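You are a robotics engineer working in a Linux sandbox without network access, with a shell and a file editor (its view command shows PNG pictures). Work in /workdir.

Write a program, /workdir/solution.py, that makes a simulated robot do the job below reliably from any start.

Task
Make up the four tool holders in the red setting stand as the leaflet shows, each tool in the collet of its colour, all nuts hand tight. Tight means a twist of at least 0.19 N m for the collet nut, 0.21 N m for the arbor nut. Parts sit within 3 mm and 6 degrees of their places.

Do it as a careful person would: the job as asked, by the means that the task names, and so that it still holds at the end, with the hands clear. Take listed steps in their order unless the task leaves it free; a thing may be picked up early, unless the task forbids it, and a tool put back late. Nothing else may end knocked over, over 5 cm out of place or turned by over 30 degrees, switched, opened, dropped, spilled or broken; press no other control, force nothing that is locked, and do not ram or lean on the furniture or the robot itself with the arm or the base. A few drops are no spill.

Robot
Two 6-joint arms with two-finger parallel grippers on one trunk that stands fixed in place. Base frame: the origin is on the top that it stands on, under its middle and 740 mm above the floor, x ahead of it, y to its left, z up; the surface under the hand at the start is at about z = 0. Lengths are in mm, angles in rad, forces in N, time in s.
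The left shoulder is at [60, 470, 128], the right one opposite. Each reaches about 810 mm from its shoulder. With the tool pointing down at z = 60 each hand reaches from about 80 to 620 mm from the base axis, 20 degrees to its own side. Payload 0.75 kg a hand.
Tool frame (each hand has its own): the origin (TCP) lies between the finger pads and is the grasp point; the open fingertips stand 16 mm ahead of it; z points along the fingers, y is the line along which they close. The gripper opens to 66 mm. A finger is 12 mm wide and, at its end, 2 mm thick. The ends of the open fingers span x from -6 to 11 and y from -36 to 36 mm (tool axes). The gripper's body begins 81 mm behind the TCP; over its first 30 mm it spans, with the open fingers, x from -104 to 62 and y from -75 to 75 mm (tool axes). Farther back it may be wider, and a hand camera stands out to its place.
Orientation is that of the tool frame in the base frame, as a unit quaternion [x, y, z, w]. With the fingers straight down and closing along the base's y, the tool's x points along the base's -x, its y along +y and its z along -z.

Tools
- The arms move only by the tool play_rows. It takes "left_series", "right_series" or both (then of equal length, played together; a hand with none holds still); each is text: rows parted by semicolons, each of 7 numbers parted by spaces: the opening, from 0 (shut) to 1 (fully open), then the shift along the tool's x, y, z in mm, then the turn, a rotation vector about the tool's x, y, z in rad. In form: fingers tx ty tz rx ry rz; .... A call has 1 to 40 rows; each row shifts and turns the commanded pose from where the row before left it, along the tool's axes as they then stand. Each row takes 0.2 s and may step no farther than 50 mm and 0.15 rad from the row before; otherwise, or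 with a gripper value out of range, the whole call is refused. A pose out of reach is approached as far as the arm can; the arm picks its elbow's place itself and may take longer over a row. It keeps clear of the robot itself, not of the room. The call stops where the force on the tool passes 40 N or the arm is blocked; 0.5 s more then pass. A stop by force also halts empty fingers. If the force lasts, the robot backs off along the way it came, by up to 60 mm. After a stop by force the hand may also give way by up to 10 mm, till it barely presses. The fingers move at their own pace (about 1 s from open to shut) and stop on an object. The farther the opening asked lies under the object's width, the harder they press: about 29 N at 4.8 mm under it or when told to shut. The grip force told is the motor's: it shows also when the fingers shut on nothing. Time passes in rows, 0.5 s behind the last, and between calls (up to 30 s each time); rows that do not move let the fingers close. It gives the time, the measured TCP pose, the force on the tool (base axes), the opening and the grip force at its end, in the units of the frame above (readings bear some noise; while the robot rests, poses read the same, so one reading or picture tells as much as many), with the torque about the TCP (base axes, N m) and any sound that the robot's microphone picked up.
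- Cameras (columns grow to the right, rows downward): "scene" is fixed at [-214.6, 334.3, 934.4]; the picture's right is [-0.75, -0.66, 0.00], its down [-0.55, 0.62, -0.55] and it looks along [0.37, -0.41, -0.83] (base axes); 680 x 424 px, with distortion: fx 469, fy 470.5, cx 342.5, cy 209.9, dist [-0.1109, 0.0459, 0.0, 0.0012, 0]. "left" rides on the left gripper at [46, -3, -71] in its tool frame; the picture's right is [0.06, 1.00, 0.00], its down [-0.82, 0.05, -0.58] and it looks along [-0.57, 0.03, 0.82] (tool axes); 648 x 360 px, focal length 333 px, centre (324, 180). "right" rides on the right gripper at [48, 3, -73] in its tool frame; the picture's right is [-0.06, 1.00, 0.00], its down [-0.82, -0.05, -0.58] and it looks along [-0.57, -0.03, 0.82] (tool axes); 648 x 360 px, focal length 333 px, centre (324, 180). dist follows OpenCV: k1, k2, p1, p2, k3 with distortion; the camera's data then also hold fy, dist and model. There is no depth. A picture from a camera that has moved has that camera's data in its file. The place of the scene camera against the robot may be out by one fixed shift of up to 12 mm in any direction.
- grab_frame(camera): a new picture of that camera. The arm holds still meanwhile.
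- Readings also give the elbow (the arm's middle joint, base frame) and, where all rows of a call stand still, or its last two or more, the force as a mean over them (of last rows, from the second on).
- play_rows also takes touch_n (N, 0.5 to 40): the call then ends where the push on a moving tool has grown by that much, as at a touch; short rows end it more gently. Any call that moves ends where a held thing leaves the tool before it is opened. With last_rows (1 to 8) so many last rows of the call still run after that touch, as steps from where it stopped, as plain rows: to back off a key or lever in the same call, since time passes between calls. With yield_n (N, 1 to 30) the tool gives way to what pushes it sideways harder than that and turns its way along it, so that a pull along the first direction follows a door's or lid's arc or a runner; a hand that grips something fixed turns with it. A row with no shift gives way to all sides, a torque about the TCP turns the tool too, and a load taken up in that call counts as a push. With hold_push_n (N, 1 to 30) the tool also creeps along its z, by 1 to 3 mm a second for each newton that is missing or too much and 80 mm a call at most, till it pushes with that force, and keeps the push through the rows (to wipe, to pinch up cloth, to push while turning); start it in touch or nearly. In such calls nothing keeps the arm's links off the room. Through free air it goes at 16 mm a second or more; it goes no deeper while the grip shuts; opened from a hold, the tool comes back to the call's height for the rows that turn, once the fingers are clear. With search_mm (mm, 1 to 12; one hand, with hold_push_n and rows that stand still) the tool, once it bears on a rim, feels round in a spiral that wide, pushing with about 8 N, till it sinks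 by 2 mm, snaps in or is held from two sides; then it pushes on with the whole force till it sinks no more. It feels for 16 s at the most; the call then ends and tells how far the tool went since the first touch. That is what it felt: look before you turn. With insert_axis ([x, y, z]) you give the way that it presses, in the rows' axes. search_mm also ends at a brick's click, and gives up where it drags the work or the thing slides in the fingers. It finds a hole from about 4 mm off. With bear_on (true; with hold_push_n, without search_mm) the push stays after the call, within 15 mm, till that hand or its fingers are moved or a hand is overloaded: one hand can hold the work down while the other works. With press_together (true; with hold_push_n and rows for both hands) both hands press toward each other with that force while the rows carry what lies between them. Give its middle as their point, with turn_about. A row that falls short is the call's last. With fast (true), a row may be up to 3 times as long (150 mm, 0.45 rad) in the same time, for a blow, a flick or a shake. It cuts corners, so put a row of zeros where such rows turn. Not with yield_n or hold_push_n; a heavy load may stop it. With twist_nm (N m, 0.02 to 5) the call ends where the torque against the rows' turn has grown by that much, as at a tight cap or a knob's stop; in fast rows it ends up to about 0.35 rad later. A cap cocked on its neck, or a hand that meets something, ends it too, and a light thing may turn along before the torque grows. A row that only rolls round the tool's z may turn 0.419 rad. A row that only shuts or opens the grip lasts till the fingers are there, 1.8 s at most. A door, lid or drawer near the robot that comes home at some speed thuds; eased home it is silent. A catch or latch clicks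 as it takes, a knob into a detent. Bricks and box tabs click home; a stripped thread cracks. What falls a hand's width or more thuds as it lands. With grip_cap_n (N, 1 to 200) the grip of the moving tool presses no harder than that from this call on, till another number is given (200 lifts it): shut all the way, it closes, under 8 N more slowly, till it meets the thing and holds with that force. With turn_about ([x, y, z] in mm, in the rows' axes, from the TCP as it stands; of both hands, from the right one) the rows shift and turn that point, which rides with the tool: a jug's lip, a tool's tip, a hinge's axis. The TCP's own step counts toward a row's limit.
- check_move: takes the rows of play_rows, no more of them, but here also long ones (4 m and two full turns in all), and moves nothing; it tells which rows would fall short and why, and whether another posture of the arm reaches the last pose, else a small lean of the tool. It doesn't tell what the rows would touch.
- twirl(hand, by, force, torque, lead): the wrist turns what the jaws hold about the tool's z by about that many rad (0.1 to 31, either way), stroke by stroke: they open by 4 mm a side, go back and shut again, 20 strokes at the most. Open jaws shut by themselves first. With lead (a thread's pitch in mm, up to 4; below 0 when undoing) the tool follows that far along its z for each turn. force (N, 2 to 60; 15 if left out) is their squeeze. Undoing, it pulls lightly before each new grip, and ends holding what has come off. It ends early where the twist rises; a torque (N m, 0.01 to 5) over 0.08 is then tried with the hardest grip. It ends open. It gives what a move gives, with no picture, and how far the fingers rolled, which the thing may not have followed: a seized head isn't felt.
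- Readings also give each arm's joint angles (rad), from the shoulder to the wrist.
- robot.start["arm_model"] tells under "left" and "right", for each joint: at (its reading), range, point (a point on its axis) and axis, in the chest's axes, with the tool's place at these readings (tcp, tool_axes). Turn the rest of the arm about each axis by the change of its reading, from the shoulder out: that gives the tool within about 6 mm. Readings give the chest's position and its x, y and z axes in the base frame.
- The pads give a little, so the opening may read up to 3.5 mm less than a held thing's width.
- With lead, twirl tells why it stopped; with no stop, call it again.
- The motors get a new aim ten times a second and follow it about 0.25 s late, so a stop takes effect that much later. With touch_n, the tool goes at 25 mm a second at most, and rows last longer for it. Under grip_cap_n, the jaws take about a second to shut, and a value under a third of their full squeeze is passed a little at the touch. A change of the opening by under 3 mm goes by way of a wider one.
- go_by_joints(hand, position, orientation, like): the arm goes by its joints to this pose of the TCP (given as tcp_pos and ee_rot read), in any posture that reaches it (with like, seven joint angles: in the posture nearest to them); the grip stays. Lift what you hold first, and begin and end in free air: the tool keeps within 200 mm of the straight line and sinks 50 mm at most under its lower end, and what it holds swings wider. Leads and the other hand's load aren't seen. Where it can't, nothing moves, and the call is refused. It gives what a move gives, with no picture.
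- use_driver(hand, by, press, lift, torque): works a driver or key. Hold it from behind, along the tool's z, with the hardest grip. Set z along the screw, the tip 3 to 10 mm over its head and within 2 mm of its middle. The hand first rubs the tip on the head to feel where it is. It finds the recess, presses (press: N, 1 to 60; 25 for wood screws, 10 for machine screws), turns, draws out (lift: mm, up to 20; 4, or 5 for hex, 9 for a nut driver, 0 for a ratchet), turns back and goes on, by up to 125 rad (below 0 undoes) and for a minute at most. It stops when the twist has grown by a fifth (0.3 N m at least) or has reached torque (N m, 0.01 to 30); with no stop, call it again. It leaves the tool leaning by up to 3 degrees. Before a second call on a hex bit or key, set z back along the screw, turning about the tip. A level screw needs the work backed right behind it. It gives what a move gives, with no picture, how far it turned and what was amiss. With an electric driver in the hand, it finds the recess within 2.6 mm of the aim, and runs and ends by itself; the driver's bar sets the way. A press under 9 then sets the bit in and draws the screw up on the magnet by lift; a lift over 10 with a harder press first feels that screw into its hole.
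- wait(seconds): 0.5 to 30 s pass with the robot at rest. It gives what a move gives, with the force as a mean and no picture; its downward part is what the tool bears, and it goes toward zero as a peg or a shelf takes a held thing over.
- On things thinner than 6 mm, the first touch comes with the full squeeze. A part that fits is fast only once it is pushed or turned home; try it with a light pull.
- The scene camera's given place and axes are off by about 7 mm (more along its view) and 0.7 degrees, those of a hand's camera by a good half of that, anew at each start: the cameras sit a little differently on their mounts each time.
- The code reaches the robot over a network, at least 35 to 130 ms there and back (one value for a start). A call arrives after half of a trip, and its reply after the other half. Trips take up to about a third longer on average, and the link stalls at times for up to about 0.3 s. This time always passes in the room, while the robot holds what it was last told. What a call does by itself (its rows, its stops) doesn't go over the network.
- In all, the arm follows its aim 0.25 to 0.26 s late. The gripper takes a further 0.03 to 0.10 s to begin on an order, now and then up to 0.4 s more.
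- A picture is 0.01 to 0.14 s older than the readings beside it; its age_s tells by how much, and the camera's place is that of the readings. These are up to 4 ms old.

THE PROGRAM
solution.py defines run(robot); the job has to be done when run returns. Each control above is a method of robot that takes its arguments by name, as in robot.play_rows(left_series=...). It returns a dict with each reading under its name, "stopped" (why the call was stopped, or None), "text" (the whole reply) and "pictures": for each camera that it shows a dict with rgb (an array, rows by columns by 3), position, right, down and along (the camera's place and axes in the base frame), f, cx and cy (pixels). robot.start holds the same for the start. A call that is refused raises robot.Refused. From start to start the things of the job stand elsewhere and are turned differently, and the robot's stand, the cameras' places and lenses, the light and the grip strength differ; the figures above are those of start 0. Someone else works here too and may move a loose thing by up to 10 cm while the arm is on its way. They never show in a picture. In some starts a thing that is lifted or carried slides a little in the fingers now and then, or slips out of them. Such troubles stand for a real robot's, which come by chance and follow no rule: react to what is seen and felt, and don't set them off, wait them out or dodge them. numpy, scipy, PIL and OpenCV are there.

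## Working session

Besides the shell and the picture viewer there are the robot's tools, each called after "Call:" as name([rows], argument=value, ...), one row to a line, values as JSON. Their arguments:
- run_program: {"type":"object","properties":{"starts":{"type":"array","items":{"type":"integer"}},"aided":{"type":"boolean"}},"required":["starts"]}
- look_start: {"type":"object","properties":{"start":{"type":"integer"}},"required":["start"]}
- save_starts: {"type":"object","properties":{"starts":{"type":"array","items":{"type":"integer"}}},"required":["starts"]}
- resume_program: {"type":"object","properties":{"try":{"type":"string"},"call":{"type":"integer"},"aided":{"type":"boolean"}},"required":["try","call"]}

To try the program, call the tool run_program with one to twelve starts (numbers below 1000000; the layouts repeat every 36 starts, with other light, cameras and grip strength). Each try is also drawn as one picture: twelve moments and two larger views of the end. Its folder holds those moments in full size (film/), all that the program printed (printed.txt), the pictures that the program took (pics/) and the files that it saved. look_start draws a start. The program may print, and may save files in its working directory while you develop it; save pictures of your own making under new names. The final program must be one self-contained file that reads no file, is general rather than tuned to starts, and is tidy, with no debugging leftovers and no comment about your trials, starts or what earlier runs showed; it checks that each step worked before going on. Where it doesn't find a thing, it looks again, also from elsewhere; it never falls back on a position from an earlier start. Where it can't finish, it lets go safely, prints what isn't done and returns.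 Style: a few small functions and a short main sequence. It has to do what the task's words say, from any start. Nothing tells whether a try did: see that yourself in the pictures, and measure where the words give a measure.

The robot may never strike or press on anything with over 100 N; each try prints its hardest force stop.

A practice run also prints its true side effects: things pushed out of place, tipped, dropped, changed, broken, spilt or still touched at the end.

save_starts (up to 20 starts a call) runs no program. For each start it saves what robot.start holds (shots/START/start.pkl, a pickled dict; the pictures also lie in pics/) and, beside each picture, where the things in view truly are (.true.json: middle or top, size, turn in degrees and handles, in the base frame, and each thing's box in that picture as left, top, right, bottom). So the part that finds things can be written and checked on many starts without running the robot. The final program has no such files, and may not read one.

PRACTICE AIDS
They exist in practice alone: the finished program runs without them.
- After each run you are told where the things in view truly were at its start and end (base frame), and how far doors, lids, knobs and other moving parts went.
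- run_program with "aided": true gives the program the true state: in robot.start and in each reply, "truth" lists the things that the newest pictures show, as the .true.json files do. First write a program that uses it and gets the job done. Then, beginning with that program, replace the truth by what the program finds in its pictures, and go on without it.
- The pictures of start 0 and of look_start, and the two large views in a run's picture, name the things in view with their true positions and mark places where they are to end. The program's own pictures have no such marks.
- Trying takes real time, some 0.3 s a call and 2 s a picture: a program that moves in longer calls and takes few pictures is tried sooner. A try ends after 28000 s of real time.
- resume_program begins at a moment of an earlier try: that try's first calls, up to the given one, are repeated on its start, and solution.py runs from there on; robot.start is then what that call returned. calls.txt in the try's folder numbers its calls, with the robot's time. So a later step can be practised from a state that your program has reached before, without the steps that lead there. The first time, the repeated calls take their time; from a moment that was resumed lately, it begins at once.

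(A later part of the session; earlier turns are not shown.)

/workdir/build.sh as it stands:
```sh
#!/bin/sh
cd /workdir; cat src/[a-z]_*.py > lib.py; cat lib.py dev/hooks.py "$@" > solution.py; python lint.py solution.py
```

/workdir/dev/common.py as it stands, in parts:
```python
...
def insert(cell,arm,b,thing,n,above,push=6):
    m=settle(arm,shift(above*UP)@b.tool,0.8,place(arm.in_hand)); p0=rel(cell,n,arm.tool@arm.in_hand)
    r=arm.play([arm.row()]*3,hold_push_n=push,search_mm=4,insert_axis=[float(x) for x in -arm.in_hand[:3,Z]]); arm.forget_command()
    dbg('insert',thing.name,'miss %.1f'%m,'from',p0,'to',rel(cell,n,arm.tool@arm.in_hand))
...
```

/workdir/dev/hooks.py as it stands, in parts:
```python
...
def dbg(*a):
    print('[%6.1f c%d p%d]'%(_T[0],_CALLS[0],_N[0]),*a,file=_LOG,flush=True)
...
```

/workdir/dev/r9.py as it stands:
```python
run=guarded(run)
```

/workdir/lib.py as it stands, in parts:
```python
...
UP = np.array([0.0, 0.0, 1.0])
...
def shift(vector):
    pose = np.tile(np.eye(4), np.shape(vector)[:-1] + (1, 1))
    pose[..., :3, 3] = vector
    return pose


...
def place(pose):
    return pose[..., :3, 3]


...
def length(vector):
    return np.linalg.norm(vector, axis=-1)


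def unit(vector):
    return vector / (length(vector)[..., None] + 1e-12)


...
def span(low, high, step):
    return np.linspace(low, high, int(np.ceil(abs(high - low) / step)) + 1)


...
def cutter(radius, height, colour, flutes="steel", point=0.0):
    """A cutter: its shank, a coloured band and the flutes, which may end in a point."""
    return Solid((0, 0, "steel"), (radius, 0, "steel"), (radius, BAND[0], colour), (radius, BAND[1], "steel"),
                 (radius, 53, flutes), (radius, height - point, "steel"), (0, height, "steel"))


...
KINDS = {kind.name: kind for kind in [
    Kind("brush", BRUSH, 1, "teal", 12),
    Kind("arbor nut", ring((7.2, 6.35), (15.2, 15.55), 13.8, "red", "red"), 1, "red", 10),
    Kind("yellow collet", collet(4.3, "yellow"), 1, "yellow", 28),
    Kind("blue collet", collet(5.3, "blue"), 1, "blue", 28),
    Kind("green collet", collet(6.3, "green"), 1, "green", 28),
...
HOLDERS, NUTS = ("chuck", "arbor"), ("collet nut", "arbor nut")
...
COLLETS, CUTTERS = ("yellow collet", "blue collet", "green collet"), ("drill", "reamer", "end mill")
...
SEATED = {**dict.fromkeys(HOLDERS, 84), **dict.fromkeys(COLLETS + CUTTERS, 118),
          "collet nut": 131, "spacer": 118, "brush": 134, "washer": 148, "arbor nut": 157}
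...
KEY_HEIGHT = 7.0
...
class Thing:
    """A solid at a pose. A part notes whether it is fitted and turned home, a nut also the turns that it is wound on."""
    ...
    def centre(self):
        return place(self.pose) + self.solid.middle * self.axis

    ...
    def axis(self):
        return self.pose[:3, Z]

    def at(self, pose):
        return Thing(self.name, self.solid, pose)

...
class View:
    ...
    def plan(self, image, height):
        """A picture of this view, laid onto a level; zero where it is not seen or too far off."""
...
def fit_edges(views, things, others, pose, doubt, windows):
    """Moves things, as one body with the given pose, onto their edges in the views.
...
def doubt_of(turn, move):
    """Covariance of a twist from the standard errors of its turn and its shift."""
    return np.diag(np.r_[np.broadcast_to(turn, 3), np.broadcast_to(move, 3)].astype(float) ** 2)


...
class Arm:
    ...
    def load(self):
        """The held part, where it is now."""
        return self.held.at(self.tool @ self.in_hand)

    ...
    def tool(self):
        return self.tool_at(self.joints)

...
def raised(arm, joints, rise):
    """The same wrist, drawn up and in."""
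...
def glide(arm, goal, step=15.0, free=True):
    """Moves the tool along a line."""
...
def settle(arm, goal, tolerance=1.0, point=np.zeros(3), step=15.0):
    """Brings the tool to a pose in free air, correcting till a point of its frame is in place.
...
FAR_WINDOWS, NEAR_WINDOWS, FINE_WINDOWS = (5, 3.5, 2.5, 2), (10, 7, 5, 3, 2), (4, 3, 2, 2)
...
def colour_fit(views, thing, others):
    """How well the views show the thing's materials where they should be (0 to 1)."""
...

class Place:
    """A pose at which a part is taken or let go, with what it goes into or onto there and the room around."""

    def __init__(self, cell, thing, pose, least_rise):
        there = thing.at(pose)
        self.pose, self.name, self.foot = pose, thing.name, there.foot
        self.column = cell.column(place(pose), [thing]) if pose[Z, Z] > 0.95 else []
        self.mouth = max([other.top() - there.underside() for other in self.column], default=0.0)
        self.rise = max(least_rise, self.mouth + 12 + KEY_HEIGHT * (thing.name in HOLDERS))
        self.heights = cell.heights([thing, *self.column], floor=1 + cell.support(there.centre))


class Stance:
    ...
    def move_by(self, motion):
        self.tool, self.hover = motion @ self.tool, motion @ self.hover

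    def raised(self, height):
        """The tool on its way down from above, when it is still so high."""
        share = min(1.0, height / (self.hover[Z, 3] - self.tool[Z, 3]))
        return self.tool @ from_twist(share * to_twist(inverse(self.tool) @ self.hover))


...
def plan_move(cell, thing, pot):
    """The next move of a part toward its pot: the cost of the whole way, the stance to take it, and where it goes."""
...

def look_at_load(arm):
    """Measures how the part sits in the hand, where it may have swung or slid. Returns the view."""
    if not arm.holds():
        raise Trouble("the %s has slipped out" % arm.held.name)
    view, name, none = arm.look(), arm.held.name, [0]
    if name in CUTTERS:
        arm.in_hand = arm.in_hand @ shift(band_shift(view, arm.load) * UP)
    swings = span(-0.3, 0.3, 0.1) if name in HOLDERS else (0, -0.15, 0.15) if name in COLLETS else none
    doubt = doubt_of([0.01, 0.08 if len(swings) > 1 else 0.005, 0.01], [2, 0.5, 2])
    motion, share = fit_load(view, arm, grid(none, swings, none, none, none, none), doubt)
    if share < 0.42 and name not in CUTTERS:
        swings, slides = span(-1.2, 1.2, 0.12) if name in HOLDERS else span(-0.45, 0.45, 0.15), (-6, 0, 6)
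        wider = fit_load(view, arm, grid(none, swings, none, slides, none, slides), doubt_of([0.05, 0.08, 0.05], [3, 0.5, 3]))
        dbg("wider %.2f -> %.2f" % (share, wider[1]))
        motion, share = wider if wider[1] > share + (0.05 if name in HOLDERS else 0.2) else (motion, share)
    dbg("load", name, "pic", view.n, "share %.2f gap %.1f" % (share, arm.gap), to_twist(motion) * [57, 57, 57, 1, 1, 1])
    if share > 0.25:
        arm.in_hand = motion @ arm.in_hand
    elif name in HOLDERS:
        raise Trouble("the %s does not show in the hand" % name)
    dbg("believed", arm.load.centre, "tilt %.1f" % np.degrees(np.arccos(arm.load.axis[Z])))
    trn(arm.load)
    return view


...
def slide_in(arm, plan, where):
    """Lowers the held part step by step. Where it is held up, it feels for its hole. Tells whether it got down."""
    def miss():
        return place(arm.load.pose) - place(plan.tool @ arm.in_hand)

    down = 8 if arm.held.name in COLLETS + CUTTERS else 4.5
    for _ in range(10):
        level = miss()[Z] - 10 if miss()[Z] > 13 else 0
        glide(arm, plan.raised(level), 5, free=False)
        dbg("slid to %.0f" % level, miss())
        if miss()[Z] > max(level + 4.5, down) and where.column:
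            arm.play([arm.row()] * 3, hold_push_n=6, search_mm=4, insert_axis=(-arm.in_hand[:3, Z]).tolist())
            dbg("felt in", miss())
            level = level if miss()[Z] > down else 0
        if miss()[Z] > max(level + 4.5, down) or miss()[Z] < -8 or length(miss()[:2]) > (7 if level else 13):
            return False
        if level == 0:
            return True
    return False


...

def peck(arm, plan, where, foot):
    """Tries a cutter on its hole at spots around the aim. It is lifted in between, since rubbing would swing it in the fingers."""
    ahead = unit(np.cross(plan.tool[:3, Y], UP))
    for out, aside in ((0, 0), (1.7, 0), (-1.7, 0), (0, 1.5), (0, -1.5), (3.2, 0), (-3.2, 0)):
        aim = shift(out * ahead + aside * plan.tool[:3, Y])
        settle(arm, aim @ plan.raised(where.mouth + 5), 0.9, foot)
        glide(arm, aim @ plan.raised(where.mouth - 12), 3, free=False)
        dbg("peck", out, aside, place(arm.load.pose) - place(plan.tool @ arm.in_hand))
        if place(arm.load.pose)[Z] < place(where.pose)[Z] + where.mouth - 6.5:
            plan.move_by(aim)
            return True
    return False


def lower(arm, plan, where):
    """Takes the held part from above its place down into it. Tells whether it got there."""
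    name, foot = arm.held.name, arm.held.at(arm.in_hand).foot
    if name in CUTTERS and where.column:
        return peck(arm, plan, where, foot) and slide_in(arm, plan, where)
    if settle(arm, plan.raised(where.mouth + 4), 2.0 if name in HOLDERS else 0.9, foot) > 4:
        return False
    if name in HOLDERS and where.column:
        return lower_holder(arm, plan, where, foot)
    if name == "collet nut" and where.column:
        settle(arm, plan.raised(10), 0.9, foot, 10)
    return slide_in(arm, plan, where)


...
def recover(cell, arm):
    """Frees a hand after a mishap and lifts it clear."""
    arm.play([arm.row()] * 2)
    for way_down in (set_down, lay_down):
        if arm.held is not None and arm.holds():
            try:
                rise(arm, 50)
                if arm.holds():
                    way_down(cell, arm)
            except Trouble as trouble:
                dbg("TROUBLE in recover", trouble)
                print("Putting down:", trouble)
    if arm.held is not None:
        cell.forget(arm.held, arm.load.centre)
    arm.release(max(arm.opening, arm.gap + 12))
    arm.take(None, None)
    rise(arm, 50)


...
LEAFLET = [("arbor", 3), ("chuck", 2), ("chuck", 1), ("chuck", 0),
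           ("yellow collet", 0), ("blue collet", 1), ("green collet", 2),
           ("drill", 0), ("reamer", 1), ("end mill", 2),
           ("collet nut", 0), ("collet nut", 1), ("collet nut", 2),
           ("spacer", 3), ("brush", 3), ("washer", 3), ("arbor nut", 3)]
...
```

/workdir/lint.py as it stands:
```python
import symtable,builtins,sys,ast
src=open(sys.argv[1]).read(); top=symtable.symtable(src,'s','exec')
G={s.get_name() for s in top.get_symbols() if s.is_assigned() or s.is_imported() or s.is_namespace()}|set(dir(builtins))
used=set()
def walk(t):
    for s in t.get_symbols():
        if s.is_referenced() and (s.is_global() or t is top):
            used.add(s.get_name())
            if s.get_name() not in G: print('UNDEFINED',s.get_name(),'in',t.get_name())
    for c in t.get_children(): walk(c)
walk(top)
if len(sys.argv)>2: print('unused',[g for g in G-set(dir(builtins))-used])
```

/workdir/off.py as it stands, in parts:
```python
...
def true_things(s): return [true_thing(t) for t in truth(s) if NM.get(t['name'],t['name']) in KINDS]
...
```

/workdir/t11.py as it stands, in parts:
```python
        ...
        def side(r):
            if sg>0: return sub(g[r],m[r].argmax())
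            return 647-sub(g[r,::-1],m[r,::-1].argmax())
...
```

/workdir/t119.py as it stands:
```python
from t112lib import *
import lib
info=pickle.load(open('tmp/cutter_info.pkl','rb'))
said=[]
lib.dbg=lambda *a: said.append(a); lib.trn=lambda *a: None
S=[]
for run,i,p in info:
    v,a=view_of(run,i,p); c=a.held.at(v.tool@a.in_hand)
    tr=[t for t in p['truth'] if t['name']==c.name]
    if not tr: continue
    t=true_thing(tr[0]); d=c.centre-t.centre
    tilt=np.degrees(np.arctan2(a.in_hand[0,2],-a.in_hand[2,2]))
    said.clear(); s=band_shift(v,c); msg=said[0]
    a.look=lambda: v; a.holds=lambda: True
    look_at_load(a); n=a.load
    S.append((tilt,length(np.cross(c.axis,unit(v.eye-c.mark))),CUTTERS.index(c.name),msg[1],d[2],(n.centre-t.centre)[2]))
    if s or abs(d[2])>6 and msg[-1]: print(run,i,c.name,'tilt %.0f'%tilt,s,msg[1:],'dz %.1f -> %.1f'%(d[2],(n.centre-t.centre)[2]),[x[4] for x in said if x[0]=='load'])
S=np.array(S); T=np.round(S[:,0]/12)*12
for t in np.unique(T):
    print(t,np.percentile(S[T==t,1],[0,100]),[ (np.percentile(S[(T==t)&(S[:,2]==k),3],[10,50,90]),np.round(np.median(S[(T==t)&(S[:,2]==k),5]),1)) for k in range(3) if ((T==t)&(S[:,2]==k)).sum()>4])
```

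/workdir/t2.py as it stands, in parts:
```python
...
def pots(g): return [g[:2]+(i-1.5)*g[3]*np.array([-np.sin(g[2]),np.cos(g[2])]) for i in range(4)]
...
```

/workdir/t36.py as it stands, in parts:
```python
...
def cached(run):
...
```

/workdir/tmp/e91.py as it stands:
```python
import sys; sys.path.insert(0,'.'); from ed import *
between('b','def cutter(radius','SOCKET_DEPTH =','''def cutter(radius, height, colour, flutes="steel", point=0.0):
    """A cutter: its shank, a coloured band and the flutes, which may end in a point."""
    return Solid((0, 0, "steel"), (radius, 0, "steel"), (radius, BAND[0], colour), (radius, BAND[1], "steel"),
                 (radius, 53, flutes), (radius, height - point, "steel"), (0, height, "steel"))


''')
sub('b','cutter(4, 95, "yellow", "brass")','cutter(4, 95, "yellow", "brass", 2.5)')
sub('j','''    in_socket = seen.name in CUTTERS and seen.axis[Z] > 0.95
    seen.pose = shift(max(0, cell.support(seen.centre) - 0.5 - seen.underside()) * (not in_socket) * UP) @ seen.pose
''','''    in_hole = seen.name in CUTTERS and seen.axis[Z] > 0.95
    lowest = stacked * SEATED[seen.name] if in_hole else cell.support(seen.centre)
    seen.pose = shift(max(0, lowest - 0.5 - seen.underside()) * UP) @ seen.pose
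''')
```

```bash
cd /workdir && cp tmp/src_034/j_work.py src/j_work.py && cp tmp/src_034/b_solids.py src/b_solids.py && python tmp/e91.py && cat > tmp/e92.py <<'EOF'
import sys; sys.path.insert(0,'.'); from ed import *
sub('j','''def look_at_load(arm):''','''def slide_of(view, cutter):
    """How far a held cutter has slid along its axis. This is sought if its band should show and does not."""
    def merit(slide):
        start = cutter.at(cutter.pose @ shift(slide * UP))
        pose, _, share = fit_edges([view], [start], [], start.pose, doubt_of(0.002, [1, 1, 2]), NEAR_WINDOWS)
        return share * (1 + colour_fit([view], cutter.at(pose), [])) + 0.15 * (slide == 0)

    seen_end_on = length(np.cross(cutter.axis, unit(view.eye - cutter.mark))) < 0.36
    return 0 if seen_end_on or colour_fit([view], cutter, []) > 0.6 else max(range(-20, 13, 4), key=merit)


def look_at_load(arm):''')
sub('j','''    swings = span(-0.3, 0.3, 0.1) if name in HOLDERS''','''    if name in CUTTERS:
        dbg("slide", slide_of(view, arm.load))
        arm.in_hand = arm.in_hand @ shift(slide_of(view, arm.load) * UP)
    swings = span(-0.3, 0.3, 0.1) if name in HOLDERS''')
sub('j','''    down = 8 if arm.held.name in COLLETS + CUTTERS else 4.5
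''','''    down = max(8, where.mouth - 16) if arm.held.name in COLLETS + CUTTERS else 4.5
''')
sub('j','''        if level == 0:
            return True
    return False
''','''        if level == 0 or miss()[Z] > level + 4.5:
            return True
    return False
''')
sub('j','''def peck(arm, plan, where, foot):
    """Tries a cutter on its hole at spots around the aim. It is lifted in between, since rubbing would swing it in the fingers."""
    ahead = unit(np.cross(plan.tool[:3, Y], UP))
''','''def feel_for_slide(arm, plan, where, foot):
    """Lowers a cutter to just over its hole. If it touches much sooner, it has slid in the fingers, and that is noted."""
    settle(arm, plan.raised(where.mouth + 20), 1.5, foot)
    glide(arm, plan.raised(where.mouth + 4), 4, free=False)
    height = place(arm.load.pose)[Z] - place(where.pose)[Z] - where.mouth
    dbg("over the hole %.1f" % height)
    if height > 10:
        arm.in_hand = arm.in_hand @ shift(-height * UP)
        plan.move_by(shift(height * UP))


def peck(arm, plan, where):
    """Tries a cutter on its hole at spots around the aim. It is lifted in between, since rubbing would swing it in the fingers."""
    ahead, foot = unit(np.cross(plan.tool[:3, Y], UP)), place(arm.in_hand)
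''')
sub('j','''        return peck(arm, plan, where, foot) and slide_in(arm, plan, where)
''','''        feel_for_slide(arm, plan, where, foot)
        return peck(arm, plan, where) and slide_in(arm, plan, where)
''')
sub('i','self.mouth + 12 + KEY_HEIGHT * (thing.name in HOLDERS))','self.mouth + 12 + KEY_HEIGHT * (thing.name in HOLDERS) + SLIDE * (thing.name in CUTTERS))')
sub('i','''class Place:''','''SLIDE = 12.0   # room for a cutter that has slid in the fingers unseen


class Place:''')
EOF
python tmp/e92.py && cat src/[a-z]_*.py > lib.py && sed -i 's/said.clear(); s=band_shift(v,c); msg=said\[0\]/said.clear(); s=slide_of(v,c); msg=(0,0,length(np.cross(c.axis,unit(v.eye-c.mark)))>0.36)/; /^S=np.array(S)/,$d' t119.py && python t119.py; sed -n 135,290p src/i_plan.py; ls t*.py | wc -l; grep -l "plan_move" t*.py
```

```text
026_start18 133 reamer tilt 105 12 (0, np.True_) dz 15.8 -> 4.4 ['share 0.60 gap 8.7']
026_start18 134 reamer tilt 96 8 (0, np.True_) dz 2.8 -> 2.2 ['share 0.47 gap 8.7']
026_start18 138 reamer tilt 90 0 (0, np.True_) dz 6.1 -> 6.0 ['share 0.67 gap 8.4']
026_start18 144 reamer tilt -11 0 (0, np.True_) dz 6.9 -> 6.8 ['share 0.69 gap 8.7']
027_start23 105 reamer tilt -24 -12 (0, np.True_) dz 10.1 -> -1.9 ['share 0.71 gap 8.8']
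027_start23 106 reamer tilt -24 -12 (0, np.True_) dz 10.3 -> -1.4 ['share 0.76 gap 8.8']
027_start23 107 reamer tilt -24 -8 (0, np.True_) dz 8.3 -> -0.7 ['share 0.72 gap 8.8']
029_start30 108 reamer tilt 0 4 (0, np.True_) dz -1.4 -> 2.5 ['share 0.32 gap 8.9']
029_start31 125 drill tilt 75 12 (0, np.True_) dz 7.5 -> 2.3 ['share 0.46 gap 6.8']
033_start75 98 drill tilt 0 0 (0, np.True_) dz -10.2 -> -9.2 ['share 0.74 gap 6.7']
033_start75 99 drill tilt 0 0 (0, np.True_) dz -9.2 -> -9.0 ['share 0.77 gap 6.7']
033_start75 100 drill tilt 0 12 (0, np.True_) dz -13.5 -> -1.6 ['share 0.49 gap 6.7']
034_start87 89 reamer tilt 0 -20 (0, np.True_) dz 16.1 -> -3.3 ['share 0.62 gap 8.6']
034_start87 90 reamer tilt 0 -8 (0, np.True_) dz 15.1 -> 7.2 ['share 0.43 gap 8.7']
def cheapest(first, second):
    """The cost and the way of holding that serve two places best."""
    return min([(first[way].cost + second[way].cost, way) for way in first if way in second], key=lambda entry: entry[0], default=(np.inf, None))


def table_spots(cell, thing, count):
    """Roomy spots on the table that lie well apart, those between the arms first."""
    spots = grid(span(120, 420, 10), span(-560, 560, 10), [0])
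    heights = cell.heights([thing])
    room = cv2.distanceTransform((heights.layers[..., 0] < 1).astype(np.uint8), cv2.DIST_L2, 3)[heights.cells(spots)] * heights.CELL
    needed = 70 if thing.name in HOLDERS + CUTTERS else thing.solid.radius + 22
    farthest = np.max([length(spots - place(arm.base)) for arm in cell.arms], axis=0)
    worth, chosen = np.where(room > 0.7 * needed, 6 * np.minimum(room, needed + 10) - farthest, -np.inf), []
    while len(chosen) < count and np.isfinite(worth.max()):
        chosen.append(spots[worth.argmax()])
        worth[length(spots - chosen[-1]) < needed] = -np.inf
    return chosen


def resting_poses(cell, thing):
    """Poses in which a part can wait for another grip or for the other arm."""
    spots = table_spots(cell, thing, 5)
    if thing.name in CUTTERS:
        holes = [other for other in cell.things if other.fitted and other.name in COLLETS] + cell.sockets
        poses = [hole.pose for hole in holes
                 if hole.solid.start[0, 0] > thing.solid.radius and not any(part.name in CUTTERS for part in cell.column(hole.centre))]
    elif thing.name in HOLDERS:
        poses = [pot.pose @ shift(LET_GO[thing.name] * UP) for pot in cell.pots if cell.column(pot.centre) == [pot]]
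    else:
        poses = list(map(shift, spots))
    if thing.name in HOLDERS or thing.pose is not None and thing.axis[Z] < 0.7:
        for spot in spots[:4]:
            poses += list(shift(spot + thing.solid.radius * UP) @ spin(Z, circle(8)) @ spin(Y, np.pi / 2) @ shift(-thing.solid.middle * UP))
    return poses


def stopovers(cell, thing, ways):
    """Yields the places at which a part can wait, each with the stances there."""
    for pose in resting_poses(cell, thing):
        rest = Place(cell, thing, pose, 45)
        if rest.column or rest.heights.clearance(thing.at(pose).skin()[None] + 2 * UP)[0] >= 10:
            yield rest, stances(rest, [way for way in ways if fit_for_pot(thing, way[1]) or not rest.column])


def likeliest(cell, *found):
    """Of the stances at some places, the ways of holding that are easiest for each arm."""
    return list(dict.fromkeys(way for there in found for arm in cell.arms
                              for way in sorted([way for way in there if way[0] is arm], key=lambda way: there[way].cost)[:6]))


def plan_move(cell, thing, pot):
    """The next move of a part toward its pot: the cost of the whole way, the stance to take it, and where it goes."""
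    ways = ways_to_hold(cell, thing)
    goal = Place(cell, thing, pot.pose @ shift(LET_GO[thing.name] * UP), 25)
    takes = stances(Place(cell, thing, thing.pose, 55), ways)
    gives = stances(goal, [way for way in ways if fit_for_pot(thing, way[1])])
    stages = [(goal, gives, 0.0)]   # each with the cost from there on
    if takes and cheapest(takes, gives)[0] > 12:
        rests = list(stopovers(cell, thing, likeliest(cell, takes, gives) if thing.name in HOLDERS else ways))
        for _ in range(2):
            stages[1:] = [(rest, there, 3 + min(cheapest(there, later)[0] + cost for _, later, cost in stages)) for rest, there in rests]
    plans = []
    for where, there, onward in stages:
        cost, way = cheapest(takes, there)
        plans.append((cost + min(onward, cell.chance.uniform(70, 90) - 20 * where.pose[Z, Z]), takes.get(way), where))
    return min(plans, key=lambda plan: plan[0])


def pushing_tools(thing, way):
    """Poses of the hand, leaning in many ways, with the fingertips just behind the middle or the rear end of a thing.

    They push low, or else high up, where a round thing leaves more room. Also gives a cost for each.
    """
    skin, side = thing.skin() - thing.centre, np.cross(UP, way)
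    rear = -np.sign(way @ thing.axis) * (thing.solid.top - thing.solid.middle) * (side @ thing.axis)
    tips, costs = [], []
    for aside, level, gap in grid([0, rear], np.array([0.4, -0.4]) * skin[:, Z].min(), [4, 12]):
        met = skin[(np.abs(skin @ side - aside) < 8) & (skin[:, Z] > level - 3)]
        tips.append(thing.centre + ((met @ way).min(initial=0) - gap) * way + aside * side + level * UP)
        costs.append(5.0 * (level > 0) if np.any(met[:, Z] > level + 4) else 99)
    spot, bearing, lean, roll = grid(range(len(tips)), circle(8), [0.1, 0.4, 0.7, 1.0], circle(12)).T
    spot = spot.astype(int)
    return shift(np.array(tips)[spot]) @ spin(Z, bearing) @ spin(Y, np.pi - lean) @ spin(Z, roll) @ shift(-16 * UP), np.array(costs)[spot]


def from_feet(cell, point):
    return min(length(point - place(arm.base)) for arm in cell.arms)


def shoves(cell, thing, distance, fork):
    """Yields ways to push a part to where it is easier to take: the cost, the stance behind it, and the push."""
    support, offset = cell.support(thing.centre), thing.centre[:2] - TABLE_MIDDLE
    before, after, fixtures = (cell.heights(without, floor=support + 1) for without in ([], [thing], cell.loose(KINDS)))
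    core = thing.centre + 0.85 * (thing.skin()[::10] - thing.centre) + (2 + thing.solid.radius / 10) * UP
    for way in spin(Z, circle(16) + cell.chance.uniform(0, 0.4))[:, :3, X]:
        room = fixtures.clearance(carried(shift(span(15, distance, 10)[:, None] * way), core))
        outward = np.any(np.abs(offset + distance * way[:2]) > np.maximum(TABLE_REACH - [50, 90], np.abs(offset) + 1))
        if outward or room.min() < 0:
            continue
        (tools, costs), push = pushing_tools(thing, way), shift(distance * way)
        for arm in cell.arms:
            start, end, above = (arm.solve(motion @ tools, 0.05) for motion in (np.eye(4), push, shift(55 * UP)))
            cost = costs + finger_risk(before, tools, fork) + 3 * (1 + tools[:, Z, Z]) + 8 * np.abs(tools[:, :3, Y] @ way) * (fork > 0)
            usable = (np.abs(np.c_[end - start, above - start]) < 0.8).all(1) & (cost < 35)
            if usable.any():
                poses, cost = tools[usable], cost[usable] + 0.3 * np.abs(start[usable, 3])
                cost += sum(awkwardness(arm, joints[usable]) + body_risk(arm, before, joints[usable]) for joints in (start, end, above))
                cost += sum(finger_risk(after, shift(part * distance * way) @ poses, fork) for part in (0.3, 0.6, 1))
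                if cost.min() < 35:
                    pushed = thing.at(shift((distance - 8) * way) @ thing.pose)
                    takes = stances(Place(cell, thing, pushed.pose, 55), ways_to_hold(cell, thing))
                    then = min([take.cost for take in takes.values()], default=130 - min(from_feet(cell, pushed.centre), 300) / 10 - distance / 4)
                    tool = poses[cost.argmin()]
                    yield (cost.min() + then - 4 * abs(way @ thing.axis) - room[-1] / 4,
                           Stance(arm, None, tool, shift(55 * UP) @ tool, fork, cost.min()), push)


def plan_shove(cell, thing):
    """The stance and the push that free a part: a long push with the fingers as a fork, or else a shorter one with shut fingers.

    The more often it has been tried, the more the choice is left to chance.
    """
    options = []
    for distance, fork in (40 + thing.solid.bound / 1.5, min(thing.solid.radius, 12)), (50, 0), (38, 0), (25, 0):
        if not any(cost < 65 for cost, _, _ in options):
            options += shoves(cell, thing, distance, fork)
    if options:
        return min(options, key=lambda option: option[0] + 6 * (cell.tries_at(thing) - 1) * cell.chance.random())[1:]
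    if cell.tries_at(thing) > 3:
        cell.forget(thing, thing.centre)
    raise Trouble("there is no way to take the %s" % thing.name)


def ways_to_hold(cell, thing):
    return [(arm, grip) for arm in cell.arms for grip in GRIPS[thing.name]]


def fit_for_pot(thing, grip):
    """Whether a grip leaves free the end of the part that goes in first."""
    most_tilt = 0 if thing.name in NUTS else 1 if thing.name in EITHER_WAY_UP else np.pi
    return grip.height > 0 and abs(grip.tilt) <= most_tilt


120
t102.py
t59.py
t76.py
t78.py
t79.py
```

```bash
cd /workdir && cat t102.py | head -40; cat t36.py | head -30
```

```text
from t36 import *
run='032_start68'; cell,sv,views=cached(run); so=KINDS['yellow collet'].solid
done=[Thing(n,KINDS[n].solid,cell.pots[p].pose@shift(SEATED[n]*UP)) for n,p in LEAFLET[:4]]
for d in done: d.fitted=True
print([place(p.pose) for p in cell.pots])
for p,ax in (([292.61,46.32,22.52],[-0.98,-0.19,0.05]),([317.15,54.41,21.79],[-0.93,-0.37,0.09]),([282,46.32,22.52],[-0.98,-0.19,0.05])):
    t=Thing('yellow collet',so,pointing(np.array(p,float),unit(np.array(ax)))); cell.things=done+[t]
    print('centre',t.centre)
    where=Place(cell,t,t.pose,55)
    for arm,grip in ways_to_hold(cell,t):
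        tools = where.pose @ spin(Z, circle(48)) @ inverse(grip.in_hand); joints=arm.solve(tools,0.1)
        ok=~np.isnan(joints[:, 0]) & (np.abs(tools[:, Z, Y]) < 0.45) & (tools[:, Z, Z] < 0.1)
        if ok.any():
            b=where.heights.clearance(body_points(arm,joints[ok])); f=where.heights.clearance(carried(tools[ok],finger_points(grip.width+7)))
            k=np.argmax(np.minimum(b,f+2.5)+0.01*b)
            if b[k]>0: print('   ',arm.side,grip.height,round(np.degrees(grip.tilt)),'body',b[k],'finger',f[k],tools[ok][k][:3,Z].round(2))
    t0=time.time(); c,take,wh=plan_move(cell,t,cell.pots[0]); print('plan',c,take and take.cost)
from off import *
import lib,sys
lib.dbg=lambda *a:None
def prep(run):
    cell,views=open_run(run)
    n=int(re.search(r' p(\d+)\] CHECKPOINT',open('runs/%s/log.txt'%run).read())[1]) if run>'012' else len(views)
    views=[v for v in views[:n] if v.gap>60]; note_fixtures(cell,views); return cell,views
if __name__=='__main__':
  for run in sys.argv[1:]:
    cell,views=prep(run); T=[t for t in true_things(int(run.split('start')[1])%36) if t.name in HOLDERS]
    for name in HOLDERS:
        F=candidates(cell,views,KINDS[name])
        def lab(t):
            d=min([(length(t.centre-o.centre),i) for i,o in enumerate(T)]); o=T[d[1]]; return '%s%d:%.0f'%(o.name[0],d[1],d[0]) if d[0]<40 else 'x'
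        print(run,name,*['%.2f(%s)'%(m,lab(t)) for t,m in F[:7]])
def cached(run):
    f='tmp/fix_%s.pkl'%run
    cell,views=open_run(run)
    m=re.search(r' p(\d+)\] CHECKPOINT',open('runs/%s/log.txt'%run).read()); n=int(m[1]) if m and run>'012' else len(views)
    sv=[v for v in views[:n] if v.gap>60]
    if not os.path.exists(f):
        note_fixtures(cell,sv); pickle.dump((cell.board,cell.slabs,[t.pose for t in cell.sockets],[t.pose for t in cell.rack_pots]),open(f,'wb'))
    cell.board,cell.slabs,a,b=pickle.load(open(f,'rb')); cell.sockets=[Thing("socket",socket(6),p) for p in a]; cell.rack_pots=[Thing('rack',RACK_POT,p) for p in b]; cell.surveyed=True
    return cell,sv,views
```

```bash
cd /workdir && cat > t121.py <<'EOF'
from t36 import *
runs=[r for r in sorted(os.listdir('runs')) if r[:3] in ('031','032','033','034')][int(sys.argv[1])::2]
seen=set()
for run in runs:
    s=int(run.split('start')[1])%36
    if s in seen: continue
    seen.add(s)
    cell,sv,views=cached(run); T=true_things(s); out=[]
    for k,name in enumerate(CUTTERS):
        done=[Thing(n,KINDS[n].solid,cell.pots[p].pose@shift(SEATED[n]*UP)) for n,p in LEAFLET[:7+k]]
        for d in done: d.fitted=True
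        rest=[t for t in T if t.name in [n for n,p in LEAFLET[7+k:]]]
        t=[t for t in rest if t.name==name]
        if not t: continue
        t=t[0]; cell.things=done+rest; res=[]
        for lib.SLIDE in (0,12):
            c,take,wh=plan_move(cell,t,cell.pots[k]); direct=length(place(wh.pose)[:2]-cell.pots[k].centre[:2])<5
            res.append('%.1f/%s%s'%(c,take and '%s%.0f'%(take.arm.side[0],np.degrees(take.grip.tilt)),'' if direct else '*'))
        out.append('%-26s'%' -> '.join(res))
    print(s,*out,flush=True)
EOF
(python t121.py 0 > tmp/o0.txt 2>&1 &  python t121.py 1 > tmp/o1.txt 2>&1; wait); sort -n tmp/o0.txt tmp/o1.txt
```

```text
0 4.4/r-48 -> 4.4/r-48       1.9/r24 -> 1.9/r24         0.0/r0 -> 0.8/r12         
1 1.8/r24 -> 1.8/r24         0.0/r0 -> 0.0/r0           0.0/r0 -> 0.0/r0          
2 5.7/r-60 -> 5.7/r-60       3.5/r-36 -> 3.5/r-36       1.7/r24 -> 1.7/r24        
3 6.2/r-36* -> 6.2/r-36*     4.7/r-48 -> 4.7/r-48       2.0/r24 -> 3.3/r-36       
4 5.6/r-60 -> 5.6/r-60       3.5/r-36 -> 3.5/r-36       0.9/r12 -> 1.7/r24        
5 5.6/r-60 -> 5.6/r-60       3.4/r-36 -> 3.4/r-36       0.8/r12 -> 0.8/r12        
6 5.6/r-60 -> 5.6/r-60       3.4/r-36 -> 3.4/r-36       0.8/r12 -> 0.8/r12        
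7 5.6/r-60 -> 5.6/r-60       3.4/r-36 -> 3.4/r-36       0.8/r12 -> 0.8/r12        
8 1.9/r24 -> 1.9/r24         0.0/r0 -> 0.1/r0           0.0/r0 -> 0.0/r0          
9 6.1/r-36* -> 6.1/r-36*     4.6/r-48 -> 4.6/r-48       2.0/r24 -> 3.2/r-36       
10 4.4/r-48 -> 4.4/r-48       1.9/r24 -> 1.9/r24         0.1/r0 -> 0.8/r12         
11 0.0/r0 -> 0.2/r0           0.0/r0 -> 0.0/r0          
12 0.0/r0 -> 0.0/r0           0.0/r0 -> 0.0/r0           0.0/r0 -> 0.0/r0          
13 4.5/r-48 -> 4.5/r-48       1.9/r24 -> 1.9/r24         0.0/r0 -> 0.8/r12         
13 4.5/r-48 -> 4.5/r-48       1.9/r24 -> 1.9/r24         0.0/r0 -> 0.8/r12         
14 6.1/r-36* -> 6.1/r-36*     4.6/r-48 -> 4.6/r-48       2.0/r24 -> 3.2/r-36       
14 6.1/r-36* -> 6.1/r-36*     4.6/r-48 -> 4.6/r-48       3.2/r-36 -> 3.2/r-36      
15 0.0/r0 -> 0.0/r0           0.0/r0 -> 0.0/r0           0.0/r0 -> 0.0/r0          
15 0.0/r0 -> 0.0/r0           0.0/r0 -> 0.0/r0           0.0/r0 -> 0.0/r0          
16 1.8/r24 -> 1.8/r24         0.0/r0 -> 0.0/r0          
16 1.8/r24 -> 1.8/r24         0.1/r0 -> 0.1/r0          
17 1.9/r24 -> 1.9/r24         0.0/r0 -> 0.1/r0           0.0/r0 -> 0.0/r0          
17 1.9/r24 -> 1.9/r24         0.0/r0 -> 0.1/r0           0.0/r0 -> 0.0/r0          
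18 3.2/r-36 -> 3.2/r-36       0.9/r12 -> 0.9/r12         0.0/r0 -> 0.0/r0          
18 3.2/r-36 -> 3.2/r-36       0.9/r12 -> 0.9/r12         0.0/r0 -> 0.0/r0          
19 3.1/r-36 -> 3.1/r-36       0.8/r12 -> 0.8/r12         0.0/r0 -> 0.0/r0          
19 3.1/r-36 -> 3.1/r-36       0.8/r12 -> 0.8/r12         0.0/r0 -> 0.0/r0          
20 3.1/r-36 -> 3.1/r-36       0.8/r12 -> 0.8/r12         0.0/r0 -> 0.0/r0          
21 4.5/r-48 -> 4.5/r-48       1.9/r24 -> 3.3/r-36        0.8/r12 -> 0.8/r12        
22 4.5/r-48 -> 4.5/r-48       1.9/r24 -> 1.9/r24         0.0/r0 -> 0.8/r12         
23 1.9/r24 -> 1.9/r24        
24 1.8/r24 -> 1.8/r24         0.0/r0 -> 0.2/r0           0.0/r0 -> 0.0/r0          
26 0.0/r0 -> 0.0/r0           0.0/r0 -> 0.0/r0           0.0/r0 -> 0.0/r0          
27 0.0/r0 -> 0.0/r0           0.1/r0 -> 0.1/r0           0.0/r0 -> 0.0/r0          
29 1.8/r24 -> 1.8/r24         0.1/r0 -> 0.1/r0           0.0/r0 -> 0.0/r0          
30 0.0/r0 -> 0.0/r0           0.0/r0 -> 0.0/r0          
32 5.0/r24* -> 6.1/r-36*      4.6/r-48 -> 4.6/r-48       2.0/r24 -> 3.1/r-36       
33 4.4/r-48 -> 4.4/r-48       1.9/r24 -> 1.9/r24         0.0/r0 -> 0.8/r12         
34 5.0/r24* -> 6.2/r-36*      4.7/r-48 -> 4.7/r-48       2.0/r24 -> 3.3/r-36       
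35 6.1/r-36* -> 6.1/r-36*     4.6/r-48 -> 5.5/r-60       3.1/r-36 -> 3.1/r-36      
```

```bash
cd /workdir && cat > tmp/e93.py <<'EOF'
import sys; sys.path.insert(0,'.'); from ed import *
sub('j','''        except Trouble as trouble:
            dbg("TROUBLE", trouble)
''','''        except (Trouble, ValueError) as trouble:
            dbg("TROUBLE", trouble, __import__("traceback").format_exc() * isinstance(trouble, ValueError))
''')
EOF
python tmp/e93.py && ./build.sh dev/r9.py && rm -rf tmp/src_035 && cp -r src tmp/src_035 && df -h /workdir | tail -1
```

```text
UNDEFINED self in top
UNDEFINED self in top
UNDEFINED points in top
/dev/vda        252G   14G   69G  17% /
```

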